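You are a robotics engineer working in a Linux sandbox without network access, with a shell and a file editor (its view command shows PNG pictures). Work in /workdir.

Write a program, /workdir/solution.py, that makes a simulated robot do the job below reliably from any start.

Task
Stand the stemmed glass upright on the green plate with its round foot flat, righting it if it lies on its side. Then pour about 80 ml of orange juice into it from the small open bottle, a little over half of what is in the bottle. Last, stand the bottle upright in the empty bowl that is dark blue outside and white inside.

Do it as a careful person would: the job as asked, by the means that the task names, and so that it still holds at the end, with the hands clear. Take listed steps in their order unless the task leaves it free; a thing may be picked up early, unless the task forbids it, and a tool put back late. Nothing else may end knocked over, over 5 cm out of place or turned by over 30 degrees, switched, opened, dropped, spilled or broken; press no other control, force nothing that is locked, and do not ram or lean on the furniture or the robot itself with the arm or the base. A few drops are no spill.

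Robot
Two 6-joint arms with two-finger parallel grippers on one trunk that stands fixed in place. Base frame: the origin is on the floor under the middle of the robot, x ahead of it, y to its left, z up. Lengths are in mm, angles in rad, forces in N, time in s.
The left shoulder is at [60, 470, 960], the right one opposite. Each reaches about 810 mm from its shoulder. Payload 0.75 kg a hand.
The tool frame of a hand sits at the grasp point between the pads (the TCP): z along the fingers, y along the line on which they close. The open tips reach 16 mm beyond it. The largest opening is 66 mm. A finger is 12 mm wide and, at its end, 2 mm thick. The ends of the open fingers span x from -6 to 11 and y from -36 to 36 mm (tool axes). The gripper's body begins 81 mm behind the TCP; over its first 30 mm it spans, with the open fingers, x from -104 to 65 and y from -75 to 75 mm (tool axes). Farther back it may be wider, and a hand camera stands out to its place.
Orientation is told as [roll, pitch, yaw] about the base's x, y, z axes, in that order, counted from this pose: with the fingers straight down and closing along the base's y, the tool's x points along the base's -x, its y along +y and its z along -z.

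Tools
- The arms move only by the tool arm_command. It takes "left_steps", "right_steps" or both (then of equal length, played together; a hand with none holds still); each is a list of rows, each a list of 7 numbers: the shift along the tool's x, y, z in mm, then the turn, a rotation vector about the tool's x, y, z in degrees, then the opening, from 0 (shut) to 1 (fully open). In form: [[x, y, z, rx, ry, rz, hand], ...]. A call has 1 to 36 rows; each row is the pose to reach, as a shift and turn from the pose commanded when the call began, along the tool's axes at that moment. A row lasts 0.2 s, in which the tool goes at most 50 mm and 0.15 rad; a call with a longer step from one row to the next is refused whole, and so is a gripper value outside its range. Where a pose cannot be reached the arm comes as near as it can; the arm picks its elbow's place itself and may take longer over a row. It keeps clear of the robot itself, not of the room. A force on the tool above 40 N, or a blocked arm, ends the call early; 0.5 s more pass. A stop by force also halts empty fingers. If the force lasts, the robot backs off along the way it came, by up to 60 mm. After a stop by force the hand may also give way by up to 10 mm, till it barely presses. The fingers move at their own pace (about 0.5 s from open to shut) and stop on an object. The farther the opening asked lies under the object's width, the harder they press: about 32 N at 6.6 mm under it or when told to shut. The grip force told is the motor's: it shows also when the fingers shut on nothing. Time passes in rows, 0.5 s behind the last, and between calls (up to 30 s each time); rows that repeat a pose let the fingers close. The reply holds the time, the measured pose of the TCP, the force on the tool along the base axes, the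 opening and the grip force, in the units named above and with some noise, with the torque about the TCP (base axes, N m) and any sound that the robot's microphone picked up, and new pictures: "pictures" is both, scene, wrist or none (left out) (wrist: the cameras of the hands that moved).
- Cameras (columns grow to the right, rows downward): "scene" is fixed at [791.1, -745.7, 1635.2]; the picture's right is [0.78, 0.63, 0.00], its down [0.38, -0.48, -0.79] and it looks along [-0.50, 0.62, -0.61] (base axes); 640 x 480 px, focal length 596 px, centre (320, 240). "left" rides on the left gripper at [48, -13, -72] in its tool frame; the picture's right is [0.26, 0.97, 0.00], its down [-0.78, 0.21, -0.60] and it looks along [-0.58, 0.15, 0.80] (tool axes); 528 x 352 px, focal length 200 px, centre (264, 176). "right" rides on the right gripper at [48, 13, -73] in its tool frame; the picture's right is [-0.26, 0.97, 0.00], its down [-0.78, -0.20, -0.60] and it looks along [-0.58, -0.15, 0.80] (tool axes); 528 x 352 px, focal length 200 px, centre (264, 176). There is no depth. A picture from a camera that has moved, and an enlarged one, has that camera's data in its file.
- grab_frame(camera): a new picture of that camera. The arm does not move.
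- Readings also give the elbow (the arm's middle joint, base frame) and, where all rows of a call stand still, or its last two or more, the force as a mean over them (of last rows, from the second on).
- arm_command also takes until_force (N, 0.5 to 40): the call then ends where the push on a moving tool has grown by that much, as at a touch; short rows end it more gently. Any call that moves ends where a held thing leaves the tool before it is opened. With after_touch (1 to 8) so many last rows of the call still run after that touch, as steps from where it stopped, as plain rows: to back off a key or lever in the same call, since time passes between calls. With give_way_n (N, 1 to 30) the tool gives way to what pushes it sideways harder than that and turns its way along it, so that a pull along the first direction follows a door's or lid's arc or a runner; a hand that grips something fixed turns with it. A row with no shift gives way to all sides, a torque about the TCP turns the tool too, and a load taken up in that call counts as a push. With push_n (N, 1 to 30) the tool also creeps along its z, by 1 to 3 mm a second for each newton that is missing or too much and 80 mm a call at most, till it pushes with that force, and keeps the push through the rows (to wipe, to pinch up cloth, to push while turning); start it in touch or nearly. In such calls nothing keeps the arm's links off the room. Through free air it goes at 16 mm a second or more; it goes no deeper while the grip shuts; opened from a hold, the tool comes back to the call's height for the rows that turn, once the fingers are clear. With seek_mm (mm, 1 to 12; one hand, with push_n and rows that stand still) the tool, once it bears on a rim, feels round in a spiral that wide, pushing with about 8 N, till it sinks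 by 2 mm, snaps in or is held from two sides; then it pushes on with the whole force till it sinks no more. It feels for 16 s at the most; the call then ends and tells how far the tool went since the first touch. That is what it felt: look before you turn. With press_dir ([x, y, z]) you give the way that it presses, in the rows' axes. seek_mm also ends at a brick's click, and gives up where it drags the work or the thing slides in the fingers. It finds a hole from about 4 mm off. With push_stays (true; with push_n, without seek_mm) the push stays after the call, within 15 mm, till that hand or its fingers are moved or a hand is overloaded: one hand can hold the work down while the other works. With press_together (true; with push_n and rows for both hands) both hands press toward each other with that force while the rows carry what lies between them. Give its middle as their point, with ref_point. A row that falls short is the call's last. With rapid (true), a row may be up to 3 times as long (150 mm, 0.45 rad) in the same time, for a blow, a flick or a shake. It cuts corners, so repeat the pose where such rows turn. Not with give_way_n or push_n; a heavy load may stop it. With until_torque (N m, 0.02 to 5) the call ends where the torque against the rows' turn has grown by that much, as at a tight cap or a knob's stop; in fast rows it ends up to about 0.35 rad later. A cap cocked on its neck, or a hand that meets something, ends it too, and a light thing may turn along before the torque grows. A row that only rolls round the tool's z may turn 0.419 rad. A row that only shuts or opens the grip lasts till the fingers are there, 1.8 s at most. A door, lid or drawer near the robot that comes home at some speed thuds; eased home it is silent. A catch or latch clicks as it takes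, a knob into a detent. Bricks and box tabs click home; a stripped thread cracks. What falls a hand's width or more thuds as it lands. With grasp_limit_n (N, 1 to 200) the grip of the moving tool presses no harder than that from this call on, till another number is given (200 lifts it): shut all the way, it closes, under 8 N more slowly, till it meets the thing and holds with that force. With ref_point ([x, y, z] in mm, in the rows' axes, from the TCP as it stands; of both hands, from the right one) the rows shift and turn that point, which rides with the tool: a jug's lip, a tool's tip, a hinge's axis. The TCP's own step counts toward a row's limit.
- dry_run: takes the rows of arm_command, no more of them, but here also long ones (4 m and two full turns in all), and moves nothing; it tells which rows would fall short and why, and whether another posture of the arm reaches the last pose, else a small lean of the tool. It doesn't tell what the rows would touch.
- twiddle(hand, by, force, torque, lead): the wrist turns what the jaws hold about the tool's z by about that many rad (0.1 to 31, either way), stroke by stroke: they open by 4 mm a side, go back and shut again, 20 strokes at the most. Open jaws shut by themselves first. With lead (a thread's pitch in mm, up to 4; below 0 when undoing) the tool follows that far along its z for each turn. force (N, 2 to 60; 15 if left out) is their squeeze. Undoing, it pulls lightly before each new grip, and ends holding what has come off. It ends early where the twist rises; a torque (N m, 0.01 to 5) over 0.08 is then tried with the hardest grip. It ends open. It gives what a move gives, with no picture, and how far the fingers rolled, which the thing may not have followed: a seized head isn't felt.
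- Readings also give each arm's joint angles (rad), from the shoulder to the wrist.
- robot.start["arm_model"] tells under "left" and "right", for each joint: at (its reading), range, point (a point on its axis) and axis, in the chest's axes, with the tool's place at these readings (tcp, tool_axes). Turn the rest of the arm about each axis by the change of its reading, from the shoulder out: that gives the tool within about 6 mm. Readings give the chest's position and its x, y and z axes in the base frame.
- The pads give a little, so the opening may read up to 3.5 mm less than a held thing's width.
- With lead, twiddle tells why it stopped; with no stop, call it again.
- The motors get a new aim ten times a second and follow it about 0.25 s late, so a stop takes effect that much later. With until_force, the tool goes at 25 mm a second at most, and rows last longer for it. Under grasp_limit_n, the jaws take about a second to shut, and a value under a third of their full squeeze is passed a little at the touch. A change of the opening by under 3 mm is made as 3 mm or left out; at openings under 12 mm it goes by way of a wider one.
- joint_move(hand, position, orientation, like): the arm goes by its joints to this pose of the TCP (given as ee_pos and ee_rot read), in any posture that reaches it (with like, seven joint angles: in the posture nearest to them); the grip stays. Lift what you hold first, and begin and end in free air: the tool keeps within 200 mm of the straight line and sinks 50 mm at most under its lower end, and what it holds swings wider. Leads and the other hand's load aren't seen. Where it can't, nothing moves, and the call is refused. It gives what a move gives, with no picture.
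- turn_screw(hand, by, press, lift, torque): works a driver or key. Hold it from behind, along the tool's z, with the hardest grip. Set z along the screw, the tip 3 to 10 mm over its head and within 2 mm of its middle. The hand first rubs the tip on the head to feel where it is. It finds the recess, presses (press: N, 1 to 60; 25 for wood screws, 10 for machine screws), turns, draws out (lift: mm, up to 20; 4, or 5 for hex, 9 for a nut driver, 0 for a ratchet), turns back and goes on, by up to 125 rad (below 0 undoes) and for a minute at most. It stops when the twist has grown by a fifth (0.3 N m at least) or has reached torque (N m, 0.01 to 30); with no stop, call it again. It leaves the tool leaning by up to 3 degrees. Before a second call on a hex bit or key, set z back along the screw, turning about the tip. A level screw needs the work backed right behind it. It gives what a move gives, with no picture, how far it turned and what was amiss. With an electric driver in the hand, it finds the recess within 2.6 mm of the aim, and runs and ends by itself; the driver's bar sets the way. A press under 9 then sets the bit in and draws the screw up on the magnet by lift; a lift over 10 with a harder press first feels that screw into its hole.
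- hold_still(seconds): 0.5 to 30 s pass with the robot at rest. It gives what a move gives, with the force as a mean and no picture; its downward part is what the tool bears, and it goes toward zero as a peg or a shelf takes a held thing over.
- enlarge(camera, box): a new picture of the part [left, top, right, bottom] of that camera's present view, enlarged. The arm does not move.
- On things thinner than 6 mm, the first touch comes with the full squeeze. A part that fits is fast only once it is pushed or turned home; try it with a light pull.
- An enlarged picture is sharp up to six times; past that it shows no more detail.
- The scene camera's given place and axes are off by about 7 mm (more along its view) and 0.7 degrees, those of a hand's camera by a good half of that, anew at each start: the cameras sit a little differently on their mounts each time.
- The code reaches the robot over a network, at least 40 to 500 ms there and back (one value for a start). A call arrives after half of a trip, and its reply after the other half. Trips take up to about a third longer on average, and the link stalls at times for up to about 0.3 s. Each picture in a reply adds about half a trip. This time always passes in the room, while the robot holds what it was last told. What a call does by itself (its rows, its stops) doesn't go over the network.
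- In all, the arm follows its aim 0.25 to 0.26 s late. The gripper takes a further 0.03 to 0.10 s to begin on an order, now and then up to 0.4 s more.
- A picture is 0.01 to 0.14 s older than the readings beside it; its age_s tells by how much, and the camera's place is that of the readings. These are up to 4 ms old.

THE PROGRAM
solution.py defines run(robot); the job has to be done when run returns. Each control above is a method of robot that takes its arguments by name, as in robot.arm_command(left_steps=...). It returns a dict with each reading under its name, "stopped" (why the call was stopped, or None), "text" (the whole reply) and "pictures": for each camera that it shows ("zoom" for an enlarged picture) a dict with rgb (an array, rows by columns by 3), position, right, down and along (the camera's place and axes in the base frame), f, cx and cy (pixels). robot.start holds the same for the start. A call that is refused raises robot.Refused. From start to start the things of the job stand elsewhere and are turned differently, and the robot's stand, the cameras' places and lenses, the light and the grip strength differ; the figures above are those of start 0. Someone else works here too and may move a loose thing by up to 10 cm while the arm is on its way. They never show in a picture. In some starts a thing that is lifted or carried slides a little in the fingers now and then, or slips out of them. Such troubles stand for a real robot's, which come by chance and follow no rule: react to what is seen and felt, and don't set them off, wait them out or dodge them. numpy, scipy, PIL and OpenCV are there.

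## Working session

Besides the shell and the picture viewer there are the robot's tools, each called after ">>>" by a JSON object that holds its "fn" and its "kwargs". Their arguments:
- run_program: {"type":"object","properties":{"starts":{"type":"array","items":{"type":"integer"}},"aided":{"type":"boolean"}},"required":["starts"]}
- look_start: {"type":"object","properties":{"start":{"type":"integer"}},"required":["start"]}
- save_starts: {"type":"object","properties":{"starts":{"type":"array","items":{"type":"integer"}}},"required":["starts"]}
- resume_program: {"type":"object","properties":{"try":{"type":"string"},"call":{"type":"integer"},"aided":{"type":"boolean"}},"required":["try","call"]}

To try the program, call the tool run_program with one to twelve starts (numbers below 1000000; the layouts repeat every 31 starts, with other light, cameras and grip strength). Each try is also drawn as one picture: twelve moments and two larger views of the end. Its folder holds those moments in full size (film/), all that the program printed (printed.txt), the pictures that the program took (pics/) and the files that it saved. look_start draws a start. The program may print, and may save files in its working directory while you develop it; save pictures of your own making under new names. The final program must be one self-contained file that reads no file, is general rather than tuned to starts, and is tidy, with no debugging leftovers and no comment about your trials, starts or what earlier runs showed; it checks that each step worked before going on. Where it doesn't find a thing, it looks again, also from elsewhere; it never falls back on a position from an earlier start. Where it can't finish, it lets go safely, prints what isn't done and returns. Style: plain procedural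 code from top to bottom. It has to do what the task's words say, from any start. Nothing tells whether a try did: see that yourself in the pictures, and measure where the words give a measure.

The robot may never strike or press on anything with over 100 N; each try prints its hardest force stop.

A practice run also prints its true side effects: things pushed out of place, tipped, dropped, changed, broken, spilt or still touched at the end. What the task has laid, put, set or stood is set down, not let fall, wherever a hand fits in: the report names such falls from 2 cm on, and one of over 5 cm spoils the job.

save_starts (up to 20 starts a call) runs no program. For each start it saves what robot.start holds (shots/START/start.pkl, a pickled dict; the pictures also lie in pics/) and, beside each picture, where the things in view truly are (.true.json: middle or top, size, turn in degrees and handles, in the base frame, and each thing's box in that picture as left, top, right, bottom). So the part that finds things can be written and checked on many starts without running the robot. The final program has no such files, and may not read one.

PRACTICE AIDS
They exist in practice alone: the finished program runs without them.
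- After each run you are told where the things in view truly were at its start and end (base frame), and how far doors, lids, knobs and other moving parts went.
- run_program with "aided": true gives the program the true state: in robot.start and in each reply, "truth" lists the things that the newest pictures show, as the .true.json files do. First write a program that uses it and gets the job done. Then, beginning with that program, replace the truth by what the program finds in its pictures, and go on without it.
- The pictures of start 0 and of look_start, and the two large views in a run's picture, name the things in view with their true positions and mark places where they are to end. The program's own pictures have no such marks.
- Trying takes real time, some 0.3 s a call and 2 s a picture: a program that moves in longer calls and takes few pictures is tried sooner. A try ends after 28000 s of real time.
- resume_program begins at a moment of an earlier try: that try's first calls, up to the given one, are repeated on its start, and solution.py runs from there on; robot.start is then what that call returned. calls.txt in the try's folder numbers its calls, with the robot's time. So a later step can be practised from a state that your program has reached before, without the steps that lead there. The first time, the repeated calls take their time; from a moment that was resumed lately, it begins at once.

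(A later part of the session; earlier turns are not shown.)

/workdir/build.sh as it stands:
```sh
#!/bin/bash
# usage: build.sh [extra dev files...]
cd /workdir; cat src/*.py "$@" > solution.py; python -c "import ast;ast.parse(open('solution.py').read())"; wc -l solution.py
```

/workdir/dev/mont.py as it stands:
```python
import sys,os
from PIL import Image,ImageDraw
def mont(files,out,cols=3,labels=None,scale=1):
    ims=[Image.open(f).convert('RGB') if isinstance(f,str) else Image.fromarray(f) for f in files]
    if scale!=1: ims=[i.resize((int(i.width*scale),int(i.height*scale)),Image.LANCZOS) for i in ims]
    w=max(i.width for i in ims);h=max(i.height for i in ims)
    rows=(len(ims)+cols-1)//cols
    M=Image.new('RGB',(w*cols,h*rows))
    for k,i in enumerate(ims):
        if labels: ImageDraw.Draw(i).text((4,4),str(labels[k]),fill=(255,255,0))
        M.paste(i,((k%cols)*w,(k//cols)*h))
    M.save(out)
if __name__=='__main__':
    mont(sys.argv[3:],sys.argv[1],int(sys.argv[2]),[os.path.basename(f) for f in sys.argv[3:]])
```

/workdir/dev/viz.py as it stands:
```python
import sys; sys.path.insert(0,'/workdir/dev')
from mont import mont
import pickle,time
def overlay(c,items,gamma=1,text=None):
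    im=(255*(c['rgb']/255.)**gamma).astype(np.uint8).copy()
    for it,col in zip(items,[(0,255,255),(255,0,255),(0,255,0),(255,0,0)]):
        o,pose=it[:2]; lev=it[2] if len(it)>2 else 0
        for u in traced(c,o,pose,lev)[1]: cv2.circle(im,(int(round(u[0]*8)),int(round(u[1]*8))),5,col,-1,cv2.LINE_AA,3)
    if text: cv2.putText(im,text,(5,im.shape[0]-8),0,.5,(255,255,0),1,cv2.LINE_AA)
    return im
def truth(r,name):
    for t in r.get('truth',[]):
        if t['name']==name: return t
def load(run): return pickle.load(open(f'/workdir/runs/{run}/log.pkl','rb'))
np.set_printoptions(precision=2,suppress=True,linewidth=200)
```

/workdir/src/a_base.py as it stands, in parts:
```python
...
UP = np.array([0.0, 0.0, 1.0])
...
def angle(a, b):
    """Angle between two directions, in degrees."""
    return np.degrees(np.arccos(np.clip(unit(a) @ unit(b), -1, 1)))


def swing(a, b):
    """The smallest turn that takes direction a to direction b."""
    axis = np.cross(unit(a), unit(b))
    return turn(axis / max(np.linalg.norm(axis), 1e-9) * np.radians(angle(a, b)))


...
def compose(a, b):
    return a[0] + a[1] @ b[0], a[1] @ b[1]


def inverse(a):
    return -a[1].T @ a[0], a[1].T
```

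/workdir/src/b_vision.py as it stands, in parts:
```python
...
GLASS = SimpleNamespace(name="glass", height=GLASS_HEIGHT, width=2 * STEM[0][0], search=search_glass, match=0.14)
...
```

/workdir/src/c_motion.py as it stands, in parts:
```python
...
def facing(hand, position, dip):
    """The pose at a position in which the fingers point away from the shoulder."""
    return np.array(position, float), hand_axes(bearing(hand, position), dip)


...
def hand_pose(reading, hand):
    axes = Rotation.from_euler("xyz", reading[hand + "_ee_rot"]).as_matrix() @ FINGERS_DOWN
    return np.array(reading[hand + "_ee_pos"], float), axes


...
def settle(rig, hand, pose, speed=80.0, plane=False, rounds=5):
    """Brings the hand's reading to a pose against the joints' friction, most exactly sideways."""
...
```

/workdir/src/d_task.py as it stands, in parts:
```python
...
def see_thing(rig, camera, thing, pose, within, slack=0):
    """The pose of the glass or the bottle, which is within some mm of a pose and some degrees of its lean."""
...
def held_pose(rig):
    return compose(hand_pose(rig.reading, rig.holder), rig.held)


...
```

```bash
cd /workdir && cat src/c_motion.py; cat dev/tail.py
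```

```text
# ---------------------------------------------------------------- the arms

class Trouble(Exception):
    """A step did not work."""


def hand_axes(azimuth, dip):
    """Axes of a hand whose fingers point to an azimuth and dip below the level."""
    return Rotation.from_euler("ZY", [azimuth, dip - 90], degrees=True).as_matrix() @ FINGERS_DOWN


def bearing(hand, position):
    return azimuth_of(position - SHOULDERS[hand])


def facing(hand, position, dip):
    """The pose at a position in which the fingers point away from the shoulder."""
    return np.array(position, float), hand_axes(bearing(hand, position), dip)


def in_arm_plane(hand, pose):
    """The pose turned so that the fingers point away from the shoulder; the wrist can't lock there."""
    return pose[0], yawed(bearing(hand, pose[0]) - azimuth_of(pose[1][:, 2])) @ pose[1]


def drawn_back(pose, distance):
    return pose[0] - pose[1][:, 2] * distance, pose[1]


def raised(pose, height):
    return pose[0] + UP * height, pose[1]


def posture(hand, pose):
    """The seven joint angles for a pose, with the forearm rolled least, or None if out of reach."""
    wrist = drawn_back(pose, HAND_LENGTH)[0] - SHOULDERS[hand]
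    span, upper, crook = np.linalg.norm(wrist), np.hypot(*UPPER_ARM), np.arctan2(*UPPER_ARM)
    if not 110 < span < upper + FOREARM - 4:
        return None
    waist = np.arctan2(wrist[1], wrist[0])
    shoulder = np.arccos(wrist[2] / span) - np.arccos((upper ** 2 + span ** 2 - FOREARM ** 2) / (2 * upper * span)) - crook
    elbow = np.pi - np.arccos((upper ** 2 + FOREARM ** 2 - span ** 2) / (2 * upper * FOREARM)) + crook
    forearm = turn(UP * waist) @ turn([0, shoulder + elbow - np.pi / 2, 0])
    rest = forearm.T @ pose[1] @ FINGERS_DOWN @ turn([0, np.pi / 2, 0])
    side = -1.0 if rest[2, 0] > 0 else 1.0
    roll, bend = np.arctan2(side * rest[1, 0], -side * rest[2, 0]), side * np.arccos(np.clip(rest[0, 0], -1, 1))
    rest = (turn([roll, 0, 0]) @ turn([0, bend, 0])).T @ rest
    if not (-1.75 < shoulder < 1.17 and elbow < 3.0 and -1.75 < bend < 2.12):
        return None
    mirror = -1.0 if hand == "left" else 1.0
    return np.array([mirror * waist, shoulder, 0, elbow, mirror * roll, bend, mirror * np.arctan2(rest[2, 1], rest[1, 1])])


def first_in_reach(hand, ways):
    """The first of several ways, each a list of poses, that the arm can take whole."""
    for way in ways:
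        if all(posture(hand, pose) is not None for pose in way):
            return way
    raise Trouble(f"a place lies beyond the {hand} arm's reach")


def hand_pose(reading, hand):
    axes = Rotation.from_euler("xyz", reading[hand + "_ee_rot"]).as_matrix() @ FINGERS_DOWN
    return np.array(reading[hand + "_ee_pos"], float), axes


def grip_width(rig, hand):
    return rig.reading[hand + "_grip_width"]


def take_reply(rig, hand, reply, aim):
    """Notes a move's readings and the pose that the arm now aims at."""
    rig.reading, rig.trim[hand] = reply, UNMOVED
    failure = reply["stopped"] or ("out of reach" in reply["text"] and "out of reach")
    rig.aim[hand] = hand_pose(reply, hand) if failure else aim
    if failure:
        raise Trouble(f"the {hand} arm did not get through: {failure}")
    if hand == rig.holder and grip_width(rig, hand) < 2.5:
        raise Trouble(f"the {rig.thing.name} has slipped out")


def follow(rig, hand, poses):
    """Moves a hand through poses, one every 0.2 s."""
    for first in range(0, len(poses), 36):
        part = poses[first:first + 36]
        steps = [compose(inverse(rig.aim[hand]), pose) for pose in part]
        rows = [[*map(float, shift), *map(float, np.degrees(turn_of(axes))), rig.opening[hand]] for shift, axes in steps]
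        take_reply(rig, hand, rig.robot.arm_command(**{hand + "_steps": rows}), part[-1])


def eased(rows):
    """Shares of a way that starts and ends gently and is nowhere faster than that many even rows."""
    count = max(int(np.ceil(rows * np.pi / 2)), 1)
    return [*(0.5 - 0.5 * np.cos(np.pi * np.arange(1, count + 1) / count)), 1.0]


def glide(rig, hand, pose, speed=160.0):
    """Moves the hand's aim along a straight line to a pose."""
    position, axes = rig.aim[hand]
    shift, twist = pose[0] - position, turn_of(pose[1] @ axes.T)
    shares = eased(5 * max(np.linalg.norm(shift), 300 * np.linalg.norm(twist)) / speed)
    follow(rig, hand, [(position + shift * share, turn(twist * share) @ axes) for share in shares])


def aim_for(rig, hand, pose):
    """The aim that brings the hand's reading to a pose, if it goes on trailing its aim as now."""
    position, axes = hand_pose(rig.reading, hand)
    return rig.aim[hand][0] + pose[0] - position, pose[1] @ axes.T @ rig.aim[hand][1]


def settle(rig, hand, pose, speed=80.0, plane=False, rounds=5):
    """Brings the hand's reading to a pose against the joints' friction, most exactly sideways."""
    for _ in range(rounds):
        shift, axes = compose(inverse(hand_pose(rig.reading, hand)), pose)
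        if abs(shift[1]) < 1.5 and np.linalg.norm(shift) < 3.5 and np.linalg.norm(turn_of(axes)) < 0.025:
            return
        aim = aim_for(rig, hand, pose)
        glide(rig, hand, in_arm_plane(hand, aim) if plane else aim, speed)


def travel(rig, hand, pose):
    """Takes a hand through free air to a pose: by its joints or, where it can't, along a straight line."""
    joints = posture(hand, first_in_reach(hand, [[pose]])[0])
    angles = Rotation.from_matrix(pose[1] @ FINGERS_DOWN).as_euler("xyz")
    try:
        reply = rig.robot.joint_move(hand=hand, position=pose[0].tolist(), orientation=angles.tolist(), like=joints.tolist())
    except rig.robot.Refused:
        return glide(rig, hand, pose)
    take_reply(rig, hand, reply, pose)


def touch_down(rig, hand, height):
    """Lowers a hand in small steps till what it holds bears on something, at about a height of the hand.

    The touch shows in that the hand stays behind its aim. Friction does the same until it has begun to sink.
    """
    stalled, sinking = 0.0, False
    for _ in range(24):
        before = hand_pose(rig.reading, hand)[0][2]
        glide(rig, hand, raised(rig.aim[hand], -3))
        sunk = before - hand_pose(rig.reading, hand)[0][2]
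        stalled, sinking = (0.0, True) if sunk > 2 else (stalled + 3 - sunk, sinking)
        if stalled >= (27 if not sinking else 4.5 if before < height + 6 else 11):
            return
    raise Trouble("nothing was felt under the thing in the hand")


def rest(rig, hand):
    travel(rig, hand, facing(hand, *RESTING[hand]))


def set_grip(rig, hand, opening):
    rig.opening[hand] = opening
    follow(rig, hand, [rig.aim[hand]] * 4)


def look(rig, camera, middle, radius):
    """A new picture, enlarged to what lies within a radius of a point."""
    view = rig.robot.start["pictures"][camera]
    if camera != "scene":
        view = seen_from(view, compose(rig.trim[camera], compose(hand_pose(rig.reading, camera), rig.mount[camera])))
    circle = ring(radius, 0, 16)[0]
    corners = project(view, middle + np.vstack([np.roll(circle, k, axis=1) for k in range(3)]))
    size = np.array(view["rgb"].shape[1::-1])
    low = np.clip(corners.min(0), 0, size - 60)
    high = np.clip(corners.max(0), low + 60, size)
    picture = rig.robot.enlarge(camera=camera, box=[*map(int, low), *map(int, high)])["pictures"]["zoom"]
    return seen_from(picture, camera_of(view))

# ======================================================= DEV TAIL
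import pickle, time, traceback, sys
np.set_printoptions(precision=1, suppress=True, linewidth=220)
_D = SimpleNamespace(log=[], out=None, n=0, truth={}, depth=0, t=0.0, rig=None, calls=0)
def note(*a):
    _print(*a, file=_D.out); _D.out.flush()
def _caller(skip=('follow','take_reply','look','call','wrapped','glide','travel','<lambda>','<listcomp>','search_glass','search_bottle','see_thing','look_at','find_dish','find','survey','see_dish','bottle_standing')):
    f = sys._getframe(1); names=[]
    while f and f.f_code.co_name != 'run':
        if f.f_code.co_name not in skip and not f.f_code.co_name.startswith('_'): names.append(f.f_code.co_name)
        f = f.f_back
    return '<'.join(names[:2])
class _Proxy:
    def __init__(s, robot):
        s._r = robot; s.start = robot.start; s.Refused = robot.Refused; s.calls=0
        _D.log.append(('start', {}, robot.start)); s._truth(robot.start)
    def _truth(s, r):
        for t in r.get('truth') or []: _D.truth[t['name']] = t
    def __getattr__(s, name):
        def call(**kw):
            try: r = getattr(s._r, name)(**kw)
            except s._r.Refused as e:
                note('REFUSED', name, e); raise
            s.calls += 1; _D.calls = s.calls
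            _D.log.append((_caller(), dict(kw, _name=name), r)); s._truth(r)
            _D.t = r.get('time', _D.t)
            if name == 'hold_still' and kw['seconds'] == 3 and _D.truth: _tipped()
            return r
        return call
_take_reply = take_reply
def take_reply(rig, hand, reply, aim):
    _D.rig = rig
    p, R = hand_pose(reply, hand)
    note('#%d %.1f %s %s at' % (rig.robot.calls, reply['time'], _caller(), hand[0]), p, 'err', p - aim[0], np.degrees(turn_of(R @ aim[1].T)), 'F', np.array(reply[hand + '_contact_force']).round(),
         'w', reply[hand + '_grip_width'], reply[hand + '_gripper_force'], 'q4,5 %.2f %.2f' % tuple(reply[hand + '_joint angles'][4:6]), reply['stopped'] or '',
         ' | '.join(l for l in reply['text'].split('\n') if not l.startswith(('left_', 'right_', 'time', 'chest')) and 'joints allow' not in l))
    _take_reply(rig, hand, reply, aim)
def _draw(c, items, text):
    im = c['rgb'].copy()
    for (o, pose, lev), col in zip(items, [(0, 255, 255), (255, 0, 255)]):
        for u in traced(c, o, pose, lev)[1]: cv2.circle(im, (int(round(u[0] * 8)), int(round(u[1] * 8))), 7, col, -1, cv2.LINE_AA, 3)
    _D.n += 1
    cv2.putText(im, '%d %s' % (_D.n, text), (5, im.shape[0] - 8), 0, .5, (255, 255, 0), 1, cv2.LINE_AA)
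    cv2.imwrite('v%03d.jpg' % _D.n, im[..., ::-1], [1, 88])
def _off(outline, pose):
    name, h = {'gl': ('coupe glass', 77), 'bo': ('juice bottle', 64), 'pl': ('side plate', 10)}[outline.__name__[:2]]
    if outline.__name__.startswith('bowl'): name, h = 'cereal bowl', 34
    t = _D.truth.get(name)
    return '' if t is None else 'off %s' % (pose[0] + pose[1][:, 2] * h - t['centre']).round()
def _say(tag, picture, outline, pose, level, match, t0, args):
    z = pose[1][:, 2]
    _draw(picture, [(outline, pose, level)], '%s %s %.2f' % (_caller(), outline.__name__[:-8], match))
    note('   v%d %s %s %s' % (_D.n, _caller(), tag, outline.__name__[:-8]), pose[0], 'tilt %.1f az %.0f yaw %.1f level %.1f m %.2f (%.1fs)' % (angle(z, UP), azimuth_of(z), azimuth_of(pose[1][:, 0]) % 90, level, match, time.process_time() - t0), _off(outline, pose))
    _D.log.append(('fit', dict(truth=dict(_D.truth), call=_D.calls, v=_D.n, tag=tag, who=_caller(), outline=outline.__name__, picture=picture, args=args), dict(pose=pose, level=level, match=match)))
def _wrap(fn, outline):
    def wrapped(picture, *a, **k):
        t0 = time.process_time(); r = fn(picture, *a, **k)
        _say('search', picture, outline, *r, t0, a)
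        return r
    return wrapped
search_glass, search_bottle = _wrap(search_glass, glass_outline), _wrap(search_bottle, bottle_outline)
GLASS.search, BOTTLE.search = search_glass, search_bottle
_find_dish = find_dish
def find_dish(picture, dish, *a, **k):
    t0 = time.process_time(); r = _find_dish(picture, dish, *a, **k)
    def outline(*_): return ring(*dish.rim, 120)
    outline.__name__ = dish.name + '_outline'
    if r is None:
        _draw(picture, [], 'no dish'); note('   v%d %s no %s' % (_D.n, _caller(), dish.name))
        _D.log.append(('fit', dict(v=_D.n, tag='dish', who=_caller(), outline=outline.__name__, picture=picture, args=a), None))
    else: _say('dish', picture, outline, r, 0, 0, t0, a)
    return r
def _tipped():
    rig = _D.rig
    _draw(look(rig, 'scene', rig.place['plate'] + UP * 150, 130), [], 'tipped')
    b, g = _D.truth.get('juice bottle'), _D.truth.get('coupe glass')
    note('   TIPPED v%d read %.1f' % (_D.n, angle(held_pose(rig)[1][:, 2], UP)), 'az %.0f' % azimuth_of(held_pose(rig)[1][:, 2]), b, g['centre'])
_measure_juice = measure_juice
def measure_juice(rig):
    _measure_juice(rig)
    note('   POURED %.1f level %.1f full' % (rig.poured, rig.level), rig.full, 'held', -rig.held[0] @ rig.held[1], np.degrees(turn_of(rig.held[1] @ hand_axes(0, POUR_DIP))))
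_stand_in = stand_in
def stand_in(rig, dish, lean=0.0):
    note('   HELD', rig.thing.name, 'tcp in thing', -rig.held[0] @ rig.held[1], 'stem in tool', rig.held[0] + rig.held[1][:, 2] * grip_height(rig.held), 'grip %.1f dip %.1f side %.1f lean %.1f' % (grip_height(rig.held), angle(rig.held[1][:, 2], UP) - 90, np.degrees(rig.held[1][1, 2]), np.degrees(lean)))
    _stand_in(rig, dish, lean)
TRIES = 3
_print = print
def print(*a, **k):
    _print(*a, **k)
    if 'file' not in k: note('!!', *a)
_run = run
def run(robot):
    _D.out = open('dbg.txt', 'w')
    try: _run(_Proxy(robot))
    except Exception:
        note(traceback.format_exc()); print(traceback.format_exc().strip().split('\n')[-1])
    pickle.dump(_D.log, open('log.pkl', 'wb'))
    _D.out.close()
```

```bash
cd /workdir && cat src/d_task.py
```

```text
# ---------------------------------------------------------------- looking

def look_at(rig, camera, thing, pose, margin):
    return look(rig, camera, pose[0] + pose[1][:, 2] * thing.height / 2, 0.58 * thing.height + margin)


def see_thing(rig, camera, thing, pose, within, slack=0):
    """The pose of the glass or the bottle, which is within some mm of a pose and some degrees of its lean."""
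    grain = max(within / 12, 2.0)
    offsets = offsets_within(within, grain, np.arange(-within, within + 1, grain))
    middle = UP * thing.height / 2
    leans = [turn(np.radians(lean)) for lean in offsets_within(slack, 6)]
    guesses = [(compose(pose, (middle - lean @ middle, lean)), rig.level) for lean in leans]
    picture = look_at(rig, camera, thing, pose, within)
    pose, _, match = thing.search(picture, guesses, offsets, grain, (20, 20, 20, 4, 4, 4, 0.3))
    if match < thing.match:
        raise Trouble(f"the {thing.name} is not where it was")
    return pose


def on_counter(position):
    return np.array([position[0], position[1], COUNTER])


def see_dish(rig, hand, dish):
    """Notes and gives the place of the plate or the bowl. As it stands level, it puts the hand's camera right."""
    place = rig.place[dish.name]
    for within in (50, 170):
        pose = find_dish(look(rig, hand, place + UP * dish.rim[1], dish.rim[0] + within), dish, place, within, 5)
        if pose is not None:
            level = (on_counter(pose[0]), swing(pose[1][:, 2], UP) @ pose[1])
            rig.trim[hand] = compose(compose(level, inverse(pose)), rig.trim[hand])
            rig.place[dish.name] = level[0]
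            return level[0]
    raise Trouble(f"the {dish.name} is not where it was")


def watch(rig, hand, place, nearest=220, height=245):
    """Puts a hand where its camera has a clear view of a place on the counter and of what is over it."""
    back = heading(bearing(hand, place))
    ways = ([facing(hand, place - back * d + UP * height, 30 + 5500 / d)] for d in range(nearest, 560, 20))
    travel(rig, hand, first_in_reach(hand, ways)[0])


def survey(rig, find, name):
    """Seeks a thing all over the counter: by the scene camera, then by the hands' cameras."""
    found = find("scene", look(rig, "scene", *WORKSPACE))
    for hand, y in (("left", 100), ("right", -200), ("left", 350), ("right", -450)):
        if found is None and hand != rig.holder:
            watch(rig, hand, np.array([500, y, COUNTER]))
            found = find(hand, look(rig, hand, *WORKSPACE))
            rest(rig, hand)
    if found is None:
        raise Trouble(f"the {name} was not found")
    return found


def seek_dish(rig, dish):
    """Notes and gives the place of the plate or the bowl, roughly."""
    def find(camera, picture):
        return find_dish(picture, dish, *WORKSPACE, 2 if camera == "scene" else 5)
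    rig.place[dish.name] = on_counter(survey(rig, find, dish.name)[0])
    return rig.place[dish.name]


def bottle_standing(rig, camera, place, within, levels):
    """Pose, level and match of the bottle, standing on the counter or in a dish within some mm of a place."""
    guesses = [((on_counter(place), yawed(a)), level) for a in range(0, 90, 15) for level in levels]
    picture = look_at(rig, camera, BOTTLE, guesses[0][0], within)
    return search_bottle(picture, guesses, offsets_within(within, 4, range(-24, 25, 8)), 4, (20, 20, 15, 3, 3, 8, 5))


def seek_bottle(rig):
    """The pose of the standing bottle and the level of its juice, both roughly."""
    def find(camera, picture):
        colour, offsets = orangeness(picture), offsets_within(WORKSPACE[1], 6)
        guess = ((WORKSPACE[0], np.eye(3)), rig.level or 60)
        for (place, _), _ in likeliest([guess], offsets, 15, lambda p, l: juice_contrast(picture, colour, p, l, offsets, 6), 4):
            bottle, level, match = bottle_standing(rig, camera, place, 30, [rig.level] if rig.level else range(45, 90, 10))
            if match > BOTTLE.match + 0.1:
                return bottle, level
    return survey(rig, find, "bottle")


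def seek_glass(rig):
    """The pose of the glass, roughly. It is faint, so it is sought patch by patch, beginning beside the plate."""
    turns = [np.eye(3)] + [yawed(a) @ turn([0, np.radians(81), 0]) for a in range(0, 360, 10)]
    offsets = offsets_within(130, 4, (-14, 0, 14))
    for camera in ("scene", "right"):
        for patch in sorted(offsets_within(350, 170), key=np.linalg.norm):
            middle = rig.place["plate"] + patch + [0, -150, 52]
            if camera == "right":
                view = drawn_back((middle - [0, 60, 0], hand_axes(90, 92)), 190)
                if posture("right", view) is None:
                    continue
                travel(rig, "right", view)
            guesses = [((middle - axes[:, 2] * GLASS_HEIGHT / 2 + UP * 28 * axes[2, 2] ** 2, axes), 0) for axes in turns]
            glass, _, match = search_glass(look(rig, camera, middle, 190), guesses, offsets, 4, (20, 20, 20, 5, 5, 5, 1))
            if match > GLASS.match + 0.04:
                return glass
    raise Trouble("the glass was not found")


# ---------------------------------------------------------------- holding

def take(rig, hand, thing, pose, grasp_on, stops):
    """Leads the open fingers round a thing by sight and shuts them.

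    grasp_on gives the grasp for a pose of the thing. The hand looks from two distances before the
    grasp, and goes on from the second only when it stands truly in line.
    """
    for distance, within in ((stops[0], 45), (stops[1], 22), (stops[1], 14), (stops[1], 14)):
        stop = drawn_back(grasp_on(pose), distance)
        if within > 14:
            glide(rig, hand, stop, 130)
        settle(rig, hand, stop, rounds=1 if distance == stops[0] else 3)
        pose = see_thing(rig, hand, thing, pose, within)
        miss = compose(inverse(hand_pose(rig.reading, hand)), drawn_back(grasp_on(pose), stops[1]))[0]
        if abs(miss[1]) < 4 and np.linalg.norm(miss) < 9:
            break
    else:
        raise Trouble(f"the fingers did not get in line with the {thing.name}")
    settle(rig, hand, grasp_on(pose), 60)
    held = compose(inverse(hand_pose(rig.reading, hand)), pose)
    set_grip(rig, hand, 0.0)
    if abs(grip_width(rig, hand) - thing.width) > 4.5:
        raise Trouble(f"the fingers did not close on the {thing.name} as they should")
    return held


def held_pose(rig):
    return compose(hand_pose(rig.reading, rig.holder), rig.held)


def grip_height(held):
    """How far up a thing the fingers hold it."""
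    return -held[0] @ held[1][:, 2]


def lift(rig, hand, thing, held, height):
    """Lifts what has just been grasped, and notes where it was taken from."""
    rig.holder, rig.thing, rig.held = hand, thing, held
    rig.taken_from = hand_pose(rig.reading, hand)
    glide(rig, hand, raised(rig.aim[hand], height), 110)


def withdraw(rig, hand):
    """Opens a hand without letting it sink, draws it back along its fingers and takes it clear of the counter."""
    if hand == rig.holder:
        rig.holder = None
    rig.opening[hand] = 1.0
    follow(rig, hand, [raised(rig.aim[hand], 8)] * 5)
    for distance in (120, 90, 60):
        pose = raised(drawn_back(rig.aim[hand], distance), 0.15 * distance)
        if posture(hand, pose) is not None:
            glide(rig, hand, pose, 90)
            break
    rest(rig, hand)


def steer(rig, dish, offset, stages, axis=UP):
    """Steers the held thing by the other hand's camera, which watches it and a dish.

    The thing's base is to come to an offset from the dish's middle and its axis along the given
    one. The stages are heights over that goal, each with the error that may be left there. Gives
    the hand's pose at the goal, and whether the hand had to move.
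    """
    hand, watcher = rig.holder, OTHER[rig.holder]
    held, within, slack, stage = rig.held, 60, 9, 0
    for attempt in range(10):
        expected, now = rig.place[dish.name], hand_pose(rig.reading, hand)
        place = see_dish(rig, watcher, dish)
        if level_distance(place, expected) > (60 if attempt == 0 else 12):
            raise Trouble(f"the {dish.name} has been moved")
        thing = see_thing(rig, watcher, rig.thing, compose(now, held), within, slack)
        held, within, slack = compose(inverse(now), thing), 24, 6
        righting = swing(thing[1][:, 2], axis)
        goal = in_arm_plane(hand, (place + offset + righting @ (now[0] - thing[0]), righting @ now[1]))
        height, error = stages[stage]
        miss = thing[0] - place - offset - UP * height
        if np.hypot(*miss[:2]) < error and abs(miss[2]) < error + 3 and angle(thing[1][:, 2], axis) < 4.5:
            stage += 1
        if stage == len(stages):
            return goal, attempt > 0
        settle(rig, hand, raised(goal, stages[stage][0]), plane=True, rounds=4)
    raise Trouble(f"the {rig.thing.name} did not come to its place by the {dish.name}")


def stand_in(rig, dish, lean=0.0):
    """Stands the held thing in the middle of a dish.

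    If it has to come down leaning away from the hand, by lean rad, it is then rocked back onto its foot.
    """
    hand, ahead = rig.holder, heading(bearing(rig.holder, rig.place[dish.name]))
    edge = GLASS_RINGS[0][0] * np.sin(lean)
    stages = ((dish.rim[1] + 10, 9), (9, 4.5))
    goal, _ = steer(rig, dish, UP * (dish.floor + edge), stages, UP * np.cos(lean) + ahead * np.sin(lean))
    touch_down(rig, hand, goal[0][2])
    if edge > 2:
        glide(rig, hand, (rig.aim[hand][0] - ahead * grip_height(rig.held) * np.sin(lean) - UP * edge, rig.aim[hand][1]), 20)
    withdraw(rig, hand)


# ---------------------------------------------------------------- the glass

def glass_approach(glass):
    """The grasp on the stem, and the pose from which the hand looks at it first."""
    axis = glass[1][:, 2]
    stem = glass[0] + axis * GLASS_GRIP
    if angle(axis, UP) < 30:
        grasps = [facing("right", stem, GLASS_DIP)]
    else:
        axes = hand_axes(azimuth_of(axis), angle(axis, UP) + GLASS_DIP)
        grasps = [(stem, turn(axis * np.radians(lean)) @ axes) for lean in (0, 12, -12, 24, -24, 36, -36)]
    ways = ([pose, drawn_back(pose, back), raised(pose, 150)] for back in (140, 100) for pose in grasps)
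    return first_in_reach("right", ways)[:2]


def pick_glass(rig):
    """Takes the glass by its stem with the right hand and lifts it."""
    glass = seek_glass(rig)
    travel(rig, "right", glass_approach(glass)[1])
    glass = see_thing(rig, "right", GLASS, glass, 60, 9)
    lift(rig, "right", GLASS, take(rig, "right", GLASS, glass, lambda g: glass_approach(g)[0], (70, 25)), 140)


def glass_on_plate(rig):
    """Whether the left camera sees the glass standing flat on the plate's floor."""
    plate = see_dish(rig, "left", PLATE)
    try:
        glass = see_thing(rig, "left", GLASS, (plate + UP * PLATE.floor, np.eye(3)), 16)
    except Trouble:
        return False
    return level_distance(glass[0], plate) < 14 and angle(glass[1][:, 2], UP) < 4


def stand_glass(rig):
    """Takes the glass by its stem, rights it and stands it in the middle of the plate."""
    watch(rig, "left", seek_dish(rig, PLATE))
    plate = see_dish(rig, "left", PLATE)
    if rig.holder is None or rig.thing is BOTTLE:
        if rig.thing is not None and glass_on_plate(rig):
            return rest(rig, "left")
        if rig.holder is not None:
            put_back(rig)
            watch(rig, "left", plate)
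        pick_glass(rig)
    over = plate + UP * (PLATE.floor + GLASS_GRIP + 85)
    if angle(held_pose(rig)[1][:, 2], UP) > 45:
        glide(rig, "right", facing("right", over + UP * 30, 70))
    travel(rig, "right", facing("right", over, GLASS_DIP))
    rig.held = compose(inverse(hand_pose(rig.reading, "right")), see_thing(rig, "right", GLASS, held_pose(rig), 12, 20))
    dip = angle(rig.held[1][:, 2], UP) - 90
    settle(rig, "right", facing("right", over - UP * 25, max(dip, LEAST_DIP)), plane=True, rounds=1)
    stand_in(rig, PLATE, np.radians(max(LEAST_DIP - dip, 0)))
    if not glass_on_plate(rig):
        raise Trouble("the glass does not stand flat on the plate")
    rest(rig, "left")


# ---------------------------------------------------------------- the bottle

def squared(bottle, azimuth):
    """The same pose of the square bottle, with its x axis as near to an azimuth as can be."""
    return bottle[0], bottle[1] @ yawed(90 * round((azimuth - azimuth_of(bottle[1][:, 0])) / 90))


def bottle_grasp(bottle, height, dip):
    return compose(bottle, (UP * height, hand_axes(0, dip)))


def carrying_dip(place):
    """The steepest dip with which the left hand can lift the bottle out of the bowl at a place."""
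    over = on_counter(place) + UP * (BOWL.rim[1] + CARRY_GRIP + 70)
    dips = [dip for dip in np.arange(CARRY_DIP, 30, -5) if posture("left", facing("left", over, dip)) is not None]
    if not dips:
        raise Trouble("a place lies beyond the left arm's reach")
    return dips[0]


def take_bottle(rig, hand, bottle, height, dip):
    return take(rig, hand, BOTTLE, bottle, lambda pose: bottle_grasp(pose, height, dip), (85, 46))


def pick_bottle(rig):
    """Takes the standing bottle with the left hand, high up by two faces, and lifts it."""
    bottle, level = seek_bottle(rig)
    bottle, dip = squared(bottle, bearing("left", bottle[0])), carrying_dip(bottle[0])
    travel(rig, "left", drawn_back(bottle_grasp(bottle, CARRY_GRIP + 20, dip + 8), 130))
    found, level, match = bottle_standing(rig, "left", bottle[0], 70, (level - 8, level, level + 8))
    if match < BOTTLE.match + 0.1:
        raise Trouble("the bottle is not where it was")
    rig.level = rig.level or level
    lift(rig, "left", BOTTLE, take_bottle(rig, "left", squared(found, azimuth_of(bottle[1][:, 0])), CARRY_GRIP, dip), 160)


def hand_over(rig, height, dip):
    """Passes the bottle to the other hand, which takes it by the two free faces."""
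    giver, taker = rig.holder, OTHER[rig.holder]
    azimuths = {"left": -39.0, "right": 51.0}
    glide(rig, giver, compose((HANDOVER, yawed(azimuths[giver])), inverse(rig.held)), 130)
    bottle = squared(held_pose(rig), azimuths[taker])
    travel(rig, taker, drawn_back(bottle_grasp(bottle, height, dip), 130))
    rig.held = take_bottle(rig, taker, see_thing(rig, taker, BOTTLE, bottle, 84, 6), height, dip)
    rig.holder = taker
    withdraw(rig, giver)


def put_back(rig):
    """Sets down what a hand holds where it was taken from."""
    rest(rig, OTHER[rig.holder])
    if rig.holder == "right" and rig.thing is BOTTLE:
        hand_over(rig, CARRY_GRIP, carrying_dip(rig.taken_from[0]))
    travel(rig, rig.holder, raised(rig.taken_from, 150))
    glide(rig, rig.holder, raised(rig.taken_from, 30), 100)
    touch_down(rig, rig.holder, rig.taken_from[0][2])
    withdraw(rig, rig.holder)


# ---------------------------------------------------------------- pouring

def measure_juice(rig):
    """Looks at the bottle in the right hand: notes how it lies there and how much has left it."""
    bottle = held_pose(rig)
    picture = look_at(rig, "right", BOTTLE, bottle, 10)
    offsets = offsets_within(10, 2, range(-16, 17, 2))
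    bottle, level, match = search_bottle(picture, [(bottle, juice_level(picture, bottle))], offsets, 2, (6, 6, 6, 2, 2, 2, 5))
    if match < BOTTLE.match + 0.2:
        raise Trouble("the bottle is not seen in the hand")
    rig.held = compose(inverse(hand_pose(rig.reading, "right")), bottle)
    rig.full = rig.full or (level, rig.level)
    rig.poured = (rig.full[0] - level) * ML_PER_MM
    rig.level = rig.full[1] - rig.poured / ML_PER_MM


def pouring_place(rig):
    """Where the upright bottle's base has to be, from the plate's middle, for a roll of the hand to tip it over the glass."""
    plate, grip = rig.place["plate"], grip_height(rig.held)
    azimuth = bearing("right", plate) + np.degrees(np.arcsin(POUR_ASIDE / level_distance(plate, SHOULDERS["right"])))
    return (POUR_ASIDE + POUR_GRIP - grip) * heading(azimuth + 90) + UP * (PLATE.floor + GLASS_HEIGHT + POUR_ABOVE - grip)


def tilt_for(rig, millilitres):
    """The bottle's tilt at which some more of its juice runs out."""
    return np.interp(rig.level - millilitres / ML_PER_MM, *SPILLING)


def tip(rig, tilt):
    """Rolls the bottle over by some degrees, lets it run out, and rights it again."""
    upright, before = rig.aim["right"], hand_pose(rig.reading, "right")[1]
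    glide(rig, "right", (upright[0], upright[1] @ yawed(tilt_for(rig, 0) - 12)))
    rolled = np.degrees(turn_of(before.T @ hand_pose(rig.reading, "right")[1])[2])
    glide(rig, "right", (upright[0], rig.aim["right"][1] @ yawed(tilt - rolled)), 18)
    rig.robot.hold_still(seconds=3)
    glide(rig, "right", upright)


def pour(rig):
    """Pours in small helpings. After each, the level tells how far the bottle truly leant."""
    base = rig.place["plate"] + pouring_place(rig) + UP * 90
    glide(rig, "right", in_arm_plane("right", compose((base, yawed(bearing("right", base))), inverse(rig.held))), 130)
    watch(rig, "left", on_counter(base), 220, 295)
    if not glass_on_plate(rig):
        rig.step = 0
        raise Trouble("the glass no longer stands on the plate")
    steer(rig, PLATE, pouring_place(rig), ((45, 15), (0, 7)))
    measure_juice(rig)
    tilt = None
    for _ in range(10):
        missing = WANTED_ML - rig.poured
        if missing < 4:
            rest(rig, "left")
            return glide(rig, "right", raised(rig.aim["right"], 60), 80)
        if tilt is None or steer(rig, PLATE, pouring_place(rig), ((0, 13),))[1]:
            tilt = tilt_for(rig, 0.5 * missing) - 2
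        else:
            tilt += tilt_for(rig, missing if missing < 25 else 0.85 * missing) - tilt_for(rig, 0)
        tip(rig, tilt)
        measure_juice(rig)
    raise Trouble("the juice does not run as it should")


def serve_juice(rig):
    if rig.holder is None:
        pick_bottle(rig)
    if rig.holder == "left":
        hand_over(rig, POUR_GRIP, POUR_DIP)
    pour(rig)


def stand_bottle(rig):
    """Stands the bottle in the middle of the bowl with the left hand."""
    if rig.holder is None:
        pick_bottle(rig)
    bowl = seek_dish(rig, BOWL)
    dip = carrying_dip(bowl)
    if rig.holder == "right":
        hand_over(rig, CARRY_GRIP, dip)
    glide(rig, "left", facing("left", bowl + UP * (BOWL.rim[1] + 50 + CARRY_GRIP), dip), 130)
    watch(rig, "right", bowl)
    stand_in(rig, BOWL)
    bowl = see_dish(rig, "right", BOWL)
    guesses = [((bowl + UP * BOWL.floor, yawed(a)), rig.level) for a in range(0, 90, 15)]
    picture = look_at(rig, "right", BOTTLE, guesses[0][0], 30)
    bottle, _, match = search_bottle(picture, guesses, offsets_within(30, 3), 3, (20, 20, 0.5, 4, 4, 8, 0.3))
    if match < BOTTLE.match or level_distance(bottle[0], bowl) > 20 or angle(bottle[1][:, 2], UP) > 8:
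        raise Trouble("the bottle does not stand upright in the bowl")
    rest(rig, "right")


# ---------------------------------------------------------------- the job

def recover(rig):
    """After a trouble: notes a lost thing and takes the hands away, a held thing raised and the bottle upright."""
    rig.reading = rig.robot.hold_still(seconds=1)
    if rig.holder is not None and grip_width(rig, rig.holder) < 2.5:
        rig.holder = None
    for hand in sorted(HANDS, key=lambda hand: hand == rig.holder):
        try:
            if hand != rig.holder:
                withdraw(rig, hand)
            else:
                position, axes = rig.aim[hand]
                righting = swing(held_pose(rig)[1][:, 2], UP) if rig.thing is BOTTLE else np.eye(3)
                glide(rig, hand, (position + UP * np.clip(COUNTER + 250 - position[2], 0, 150), righting @ axes), 120)
                rest(rig, hand)
        except Trouble as trouble:
            print(f"While drawing back, {trouble}.")


def run(robot):
    rig = SimpleNamespace(robot=robot, reading=robot.start, aim={}, opening={}, mount={}, trim={},
                          holder=None, thing=None, held=None, taken_from=None,
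                          step=0, place={}, level=0.0, full=None, poured=0.0)
    for hand in HANDS:
        rig.aim[hand], rig.opening[hand], rig.trim[hand] = hand_pose(robot.start, hand), 1.0, UNMOVED
        rig.mount[hand] = true_mount(robot.start["pictures"][hand], rig.aim[hand])
    steps = ((stand_glass, "standing the glass on the plate"), (serve_juice, "pouring the juice"),
             (stand_bottle, "standing the bottle in the bowl"))
    for _ in range(TRIES):
        try:
            while rig.step < len(steps):
                steps[rig.step][0](rig)
                rig.step += 1
            print(f"Done: the glass stands on the plate with about {rig.poured:.0f} ml in it, the bottle in the bowl.")
            return
        except Trouble as trouble:
            print(f"While {steps[rig.step][1]}: {trouble}.")
            recover(rig)
    try:
        if rig.holder is not None:
            put_back(rig)
    except Trouble as trouble:
        print(f"The {rig.thing.name} could not be put back: {trouble}.")
    print(f"Not done: {', '.join(name for _, name in steps[rig.step:])}. About {rig.poured:.0f} ml are poured.")
```

```bash
cd /workdir && python dev/vm.py 015_start1 5,6,7,10 2 1.0; cat dev/lib.py; cat dev/vm.py
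```

```text
import sys,glob,pickle,time
sys.path.insert(0,'/workdir/dev')
exec(''.join(open(f).read() for f in sorted(glob.glob('/workdir/src/*.py'))))
exec(open('/workdir/dev/viz.py').read())
def fits(run): return [(m,r) for t,m,r in load(run) if t=='fit']
def show(items,cols=3,scale=1,out='/workdir/dev/v.png'): mont(items,out,cols,None,scale)
def desc(f): 
    p,l,m=f; z=p[1][:,2]
    return '%s tilt %.1f az %.0f yaw %.1f lev %.1f m %.2f'%(p[0].round(1),angle(z,UP),azimuth_of(z),azimuth_of(p[1][:,0])%90,l,m)
def magnified(pic,box,k,gamma=.7):
    x0,y0,x1,y1=box
    rgb=cv2.resize((255*(pic['rgb'][y0:y1,x0:x1]/255)**gamma).astype(np.uint8),None,fx=k,fy=k,interpolation=cv2.INTER_CUBIC)
    return dict(pic,rgb=rgb,f=pic['f']*k,cx=(pic['cx']-x0)*k,cy=(pic['cy']-y0)*k)
def around(pic,outline,pose,level,size=640,pad=12):
    u=traced(pic,outline,pose,level)[1]; H,W=pic['rgb'].shape[:2]
    lo=np.maximum(u.min(0)-pad,0).astype(int); hi=np.minimum(u.max(0)+pad,[W,H]).astype(int)
    return magnified(pic,(*lo,*hi),size/(hi-lo).max())
def over(pic,outline,pose,level=0,size=640,text=None):
    c=around(pic,outline,pose,level,size); im=c['rgb'].copy()
    for u in traced(c,outline,pose,level)[1]: cv2.circle(im,(int(round(u[0]*8)),int(round(u[1]*8))),9,(0,255,255),-1,cv2.LINE_AA,3)
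    if text: cv2.putText(im,text,(5,im.shape[0]-8),0,.5,(255,255,0),1,cv2.LINE_AA)
    return im
"vm.py run_dir first last [cols] [scale]: montage of overlays"
import sys,glob; sys.path.insert(0,'/workdir/dev')
from mont import mont
d=sys.argv[1]; d=sorted(glob.glob('/workdir/runs/*'))[int(d)] if d.startswith('-') else glob.glob(f'/workdir/runs/{d}')[0]
sel=sys.argv[2]
ids=list(range(int(sel.split('-')[0]),int(sel.split('-')[1])+1)) if '-' in sel else list(map(int,sel.split(',')))
import os
fs=[f for f in (f'{d}/v{i:03d}.jpg' for i in ids) if os.path.exists(f)]
mont(fs,'/workdir/dev/v.png',int(sys.argv[3]) if len(sys.argv)>3 else 3,None,float(sys.argv[4]) if len(sys.argv)>4 else 1)
```

View /workdir/dev/v.png

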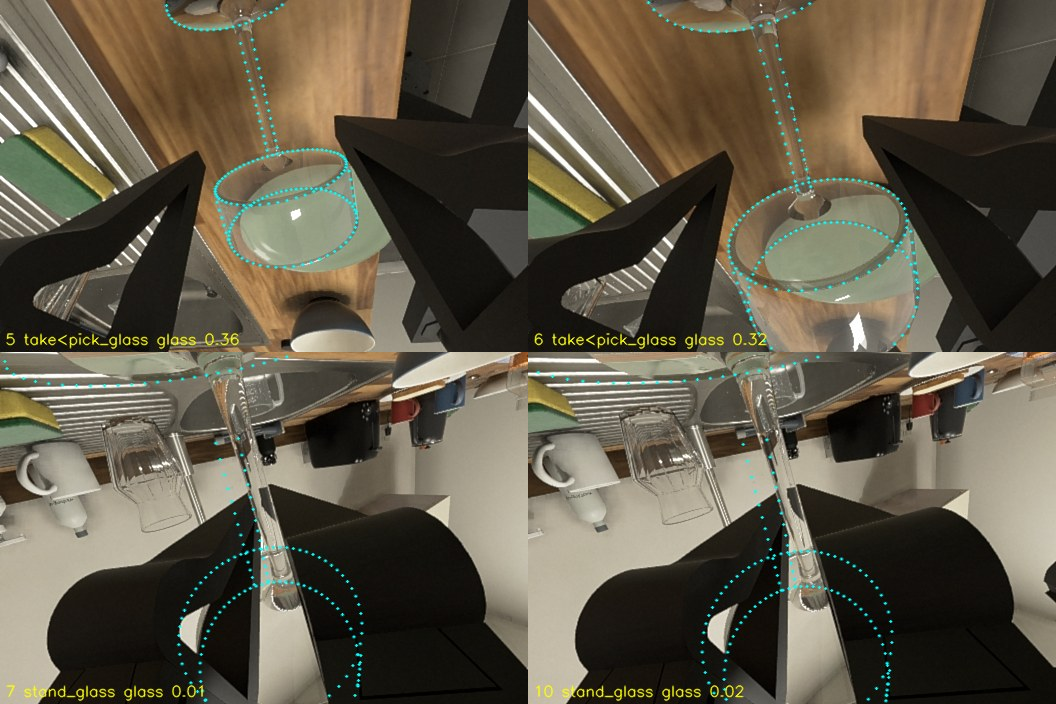

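```bash
cd /workdir && python - <<'E'
p='src/d_task.py'; s=open(p).read()
old=s[s.index('    rig.held = compose(inverse(hand_pose(rig.reading, "right")), see_thing(rig, "right", GLASS, held_pose(rig), 12, 20))'):s.index('    settle(rig, "right", facing("right", over - UP * 25')]
new='''    axis = see_thing(rig, "left", GLASS, held_pose(rig), 60, 19)[1][:, 2] @ hand_pose(rig.reading, "right")[1]
    rig.held = compose((np.zeros(3), swing(rig.held[1][:, 2], axis)), rig.held)
    dip = angle(axis, UP) - 90
'''
s=s.replace(old,new); open(p,'w').write(s)
E
./build.sh dev/tail.py
```

```text
1215 solution.py
```

>>> {"fn": "run_program", "kwargs": {"starts": [1,2,4], "aided": true}}

```text
start 1: the program ran to its end; ended at 347 s after 245 calls; force stops 1, the hardest at 40 N; side effects: none; picture: runs/016_start1/film.png
truly, at the start (base frame, mm): coupe glass middle [474.0, -345.0, 957.0], turned -126.0 degrees; side plate middle [448.0, -182.0, 910.0], turned -172.0 degrees; juice bottle middle [452.0, 269.0, 964.0], turned 9.0 degrees; cereal bowl middle [456.0, 80.0, 934.0], turned 72.0 degrees; lid middle [480.0, -480.0, 1007.0], turned -90.0 degrees; tea tin middle [480.0, -480.0, 956.0], turned -90.0 degrees; bottle cap middle [570.0, 290.0, 908.0], turned -90.0 degrees
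truly, at the end (base frame, mm): coupe glass middle [449.0, -182.0, 983.0], turned -160.0 degrees; side plate middle [448.0, -182.0, 910.0], turned -172.0 degrees; juice bottle middle [466.0, 86.0, 972.0], turned -31.0 degrees; cereal bowl middle [467.0, 83.0, 934.0], turned 88.0 degrees; lid middle [480.0, -480.0, 1007.0], turned -90.0 degrees; tea tin middle [480.0, -480.0, 956.0], turned -90.0 degrees; bottle cap middle [570.0, 290.0, 908.0], turned -90.0 degrees
truly, parts that move: spray rocker turns from 12 (shut) to 0 (open) degrees: 0 at the start, 0 to 0 on the way, 0 at the end; spray head slides from 0 (shut) to 150 (open) mm: -0 at the start, -0 to -0 on the way, -0 at the end; toaster browning dial turns from 0 (shut) to 250 (open) degrees: 100 at the start, 100 to 100 on the way, 100 at the end; pause button slides from 3 (shut) to 0 (open) mm: -0 at the start, -0 to -0 on the way, -0 at the end
While standing the bottle in the bowl: the left arm did not get through: stopped in row 2 (left hand): the force on the tool passed its limit at 40 N (the readings are from after the stop); the commanded pose is now the measured one.
While standing the bottle in the bowl: the bottle did not come to its place by the bowl.
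Done: the glass stands on the plate with about 89 ml in it, the bottle in the bowl.

start 2: the program ran to its end; ended at 491 s after 309 calls; force stops 1, the hardest at 40 N; side effects: none; picture: runs/016_start2/film.png
truly, at the start (base frame, mm): coupe glass middle [517.0, -382.0, 948.0], turned -160.0 degrees; side plate middle [548.0, -180.0, 910.0], turned 72.0 degrees; juice bottle middle [460.0, 274.0, 964.0], turned -48.0 degrees; cereal bowl middle [565.0, 60.0, 934.0], turned -90.0 degrees; lid middle [530.0, -530.0, 1007.0], turned -90.0 degrees; tea tin middle [530.0, -530.0, 956.0], turned -90.0 degrees
truly, at the end (base frame, mm): coupe glass middle [550.0, -180.0, 983.0], turned -163.0 degrees; side plate middle [548.0, -180.0, 910.0], turned 72.0 degrees; juice bottle middle [444.0, 289.0, 964.0], turned -76.0 degrees; cereal bowl middle [565.0, 60.0, 934.0], turned -90.0 degrees; lid middle [530.0, -530.0, 1007.0], turned -90.0 degrees
truly, parts that move: spray rocker turns from 12 (shut) to 0 (open) degrees: 0 at the start, 0 to 0 on the way, 0 at the end; pause button slides from 3 (shut) to 0 (open) mm: -0 at the start, -0 to -0 on the way, -0 at the end; spray head slides from 0 (shut) to 150 (open) mm: -0 at the start, -0 to -0 on the way, -0 at the end; top drawer slides from 0 (shut) to 475 (open) mm: 0 at the start, 0 to 0 on the way, 0 at the end; toaster browning dial turns from 0 (shut) to 250 (open) degrees: 100 at the start, 100 to 100 on the way, 100 at the end
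While pouring the juice: the fingers did not get in line with the bottle.
While standing the bottle in the bowl: the left arm did not get through: stopped in row 5 (left hand): the force on the tool passed its limit at 40 N (the readings are from after the stop) (hand on the other arm); the commanded pose is now the measured one.
While drawing back, the right arm did not get through: out of reach.
While standing the bottle in the bowl: the bottle is not where it was.
Not done: standing the bottle in the bowl. About 87 ml are poured.

start 4: the program ran to its end; ended at 291 s after 204 calls; force stops 0; side effects: none; picture: runs/016_start4/film.png
truly, at the start (base frame, mm): coupe glass middle [486.0, -342.0, 957.0], turned -58.0 degrees; side plate middle [501.0, -182.0, 910.0], turned 48.0 degrees; juice bottle middle [379.0, 214.0, 964.0], turned -155.0 degrees; cereal bowl middle [515.0, 110.0, 934.0], turned -90.0 degrees; lid middle [480.0, -480.0, 1007.0], turned -90.0 degrees; tea tin middle [480.0, -480.0, 956.0], turned -90.0 degrees; bottle cap middle [570.0, 290.0, 908.0], turned -90.0 degrees
truly, at the end (base frame, mm): coupe glass middle [502.0, -188.0, 983.0], turned -137.0 degrees; side plate middle [495.0, -185.0, 910.0], turned 49.0 degrees; juice bottle middle [378.0, 218.0, 964.0], turned -155.0 degrees; cereal bowl middle [515.0, 110.0, 934.0], turned -90.0 degrees; lid middle [480.0, -480.0, 1007.0], turned -90.0 degrees; tea tin middle [480.0, -480.0, 956.0], turned -90.0 degrees; bottle cap middle [570.0, 290.0, 908.0], turned -90.0 degrees
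truly, parts that move: spray rocker turns from 12 (shut) to 0 (open) degrees: 0 at the start, 0 to 0 on the way, 0 at the end; spray head slides from 0 (shut) to 150 (open) mm: -0 at the start, -0 to -0 on the way, -0 at the end
While pouring the juice: the bottle did not come to its place by the plate.
While pouring the juice: the right arm did not get through: out of reach.
While drawing back, the right arm did not get through: out of reach.
While pouring the juice: the right arm did not get through: out of reach.
While drawing back, the right arm did not get through: out of reach.
Not done: pouring the juice, standing the bottle in the bowl. About 13 ml are poured.
```

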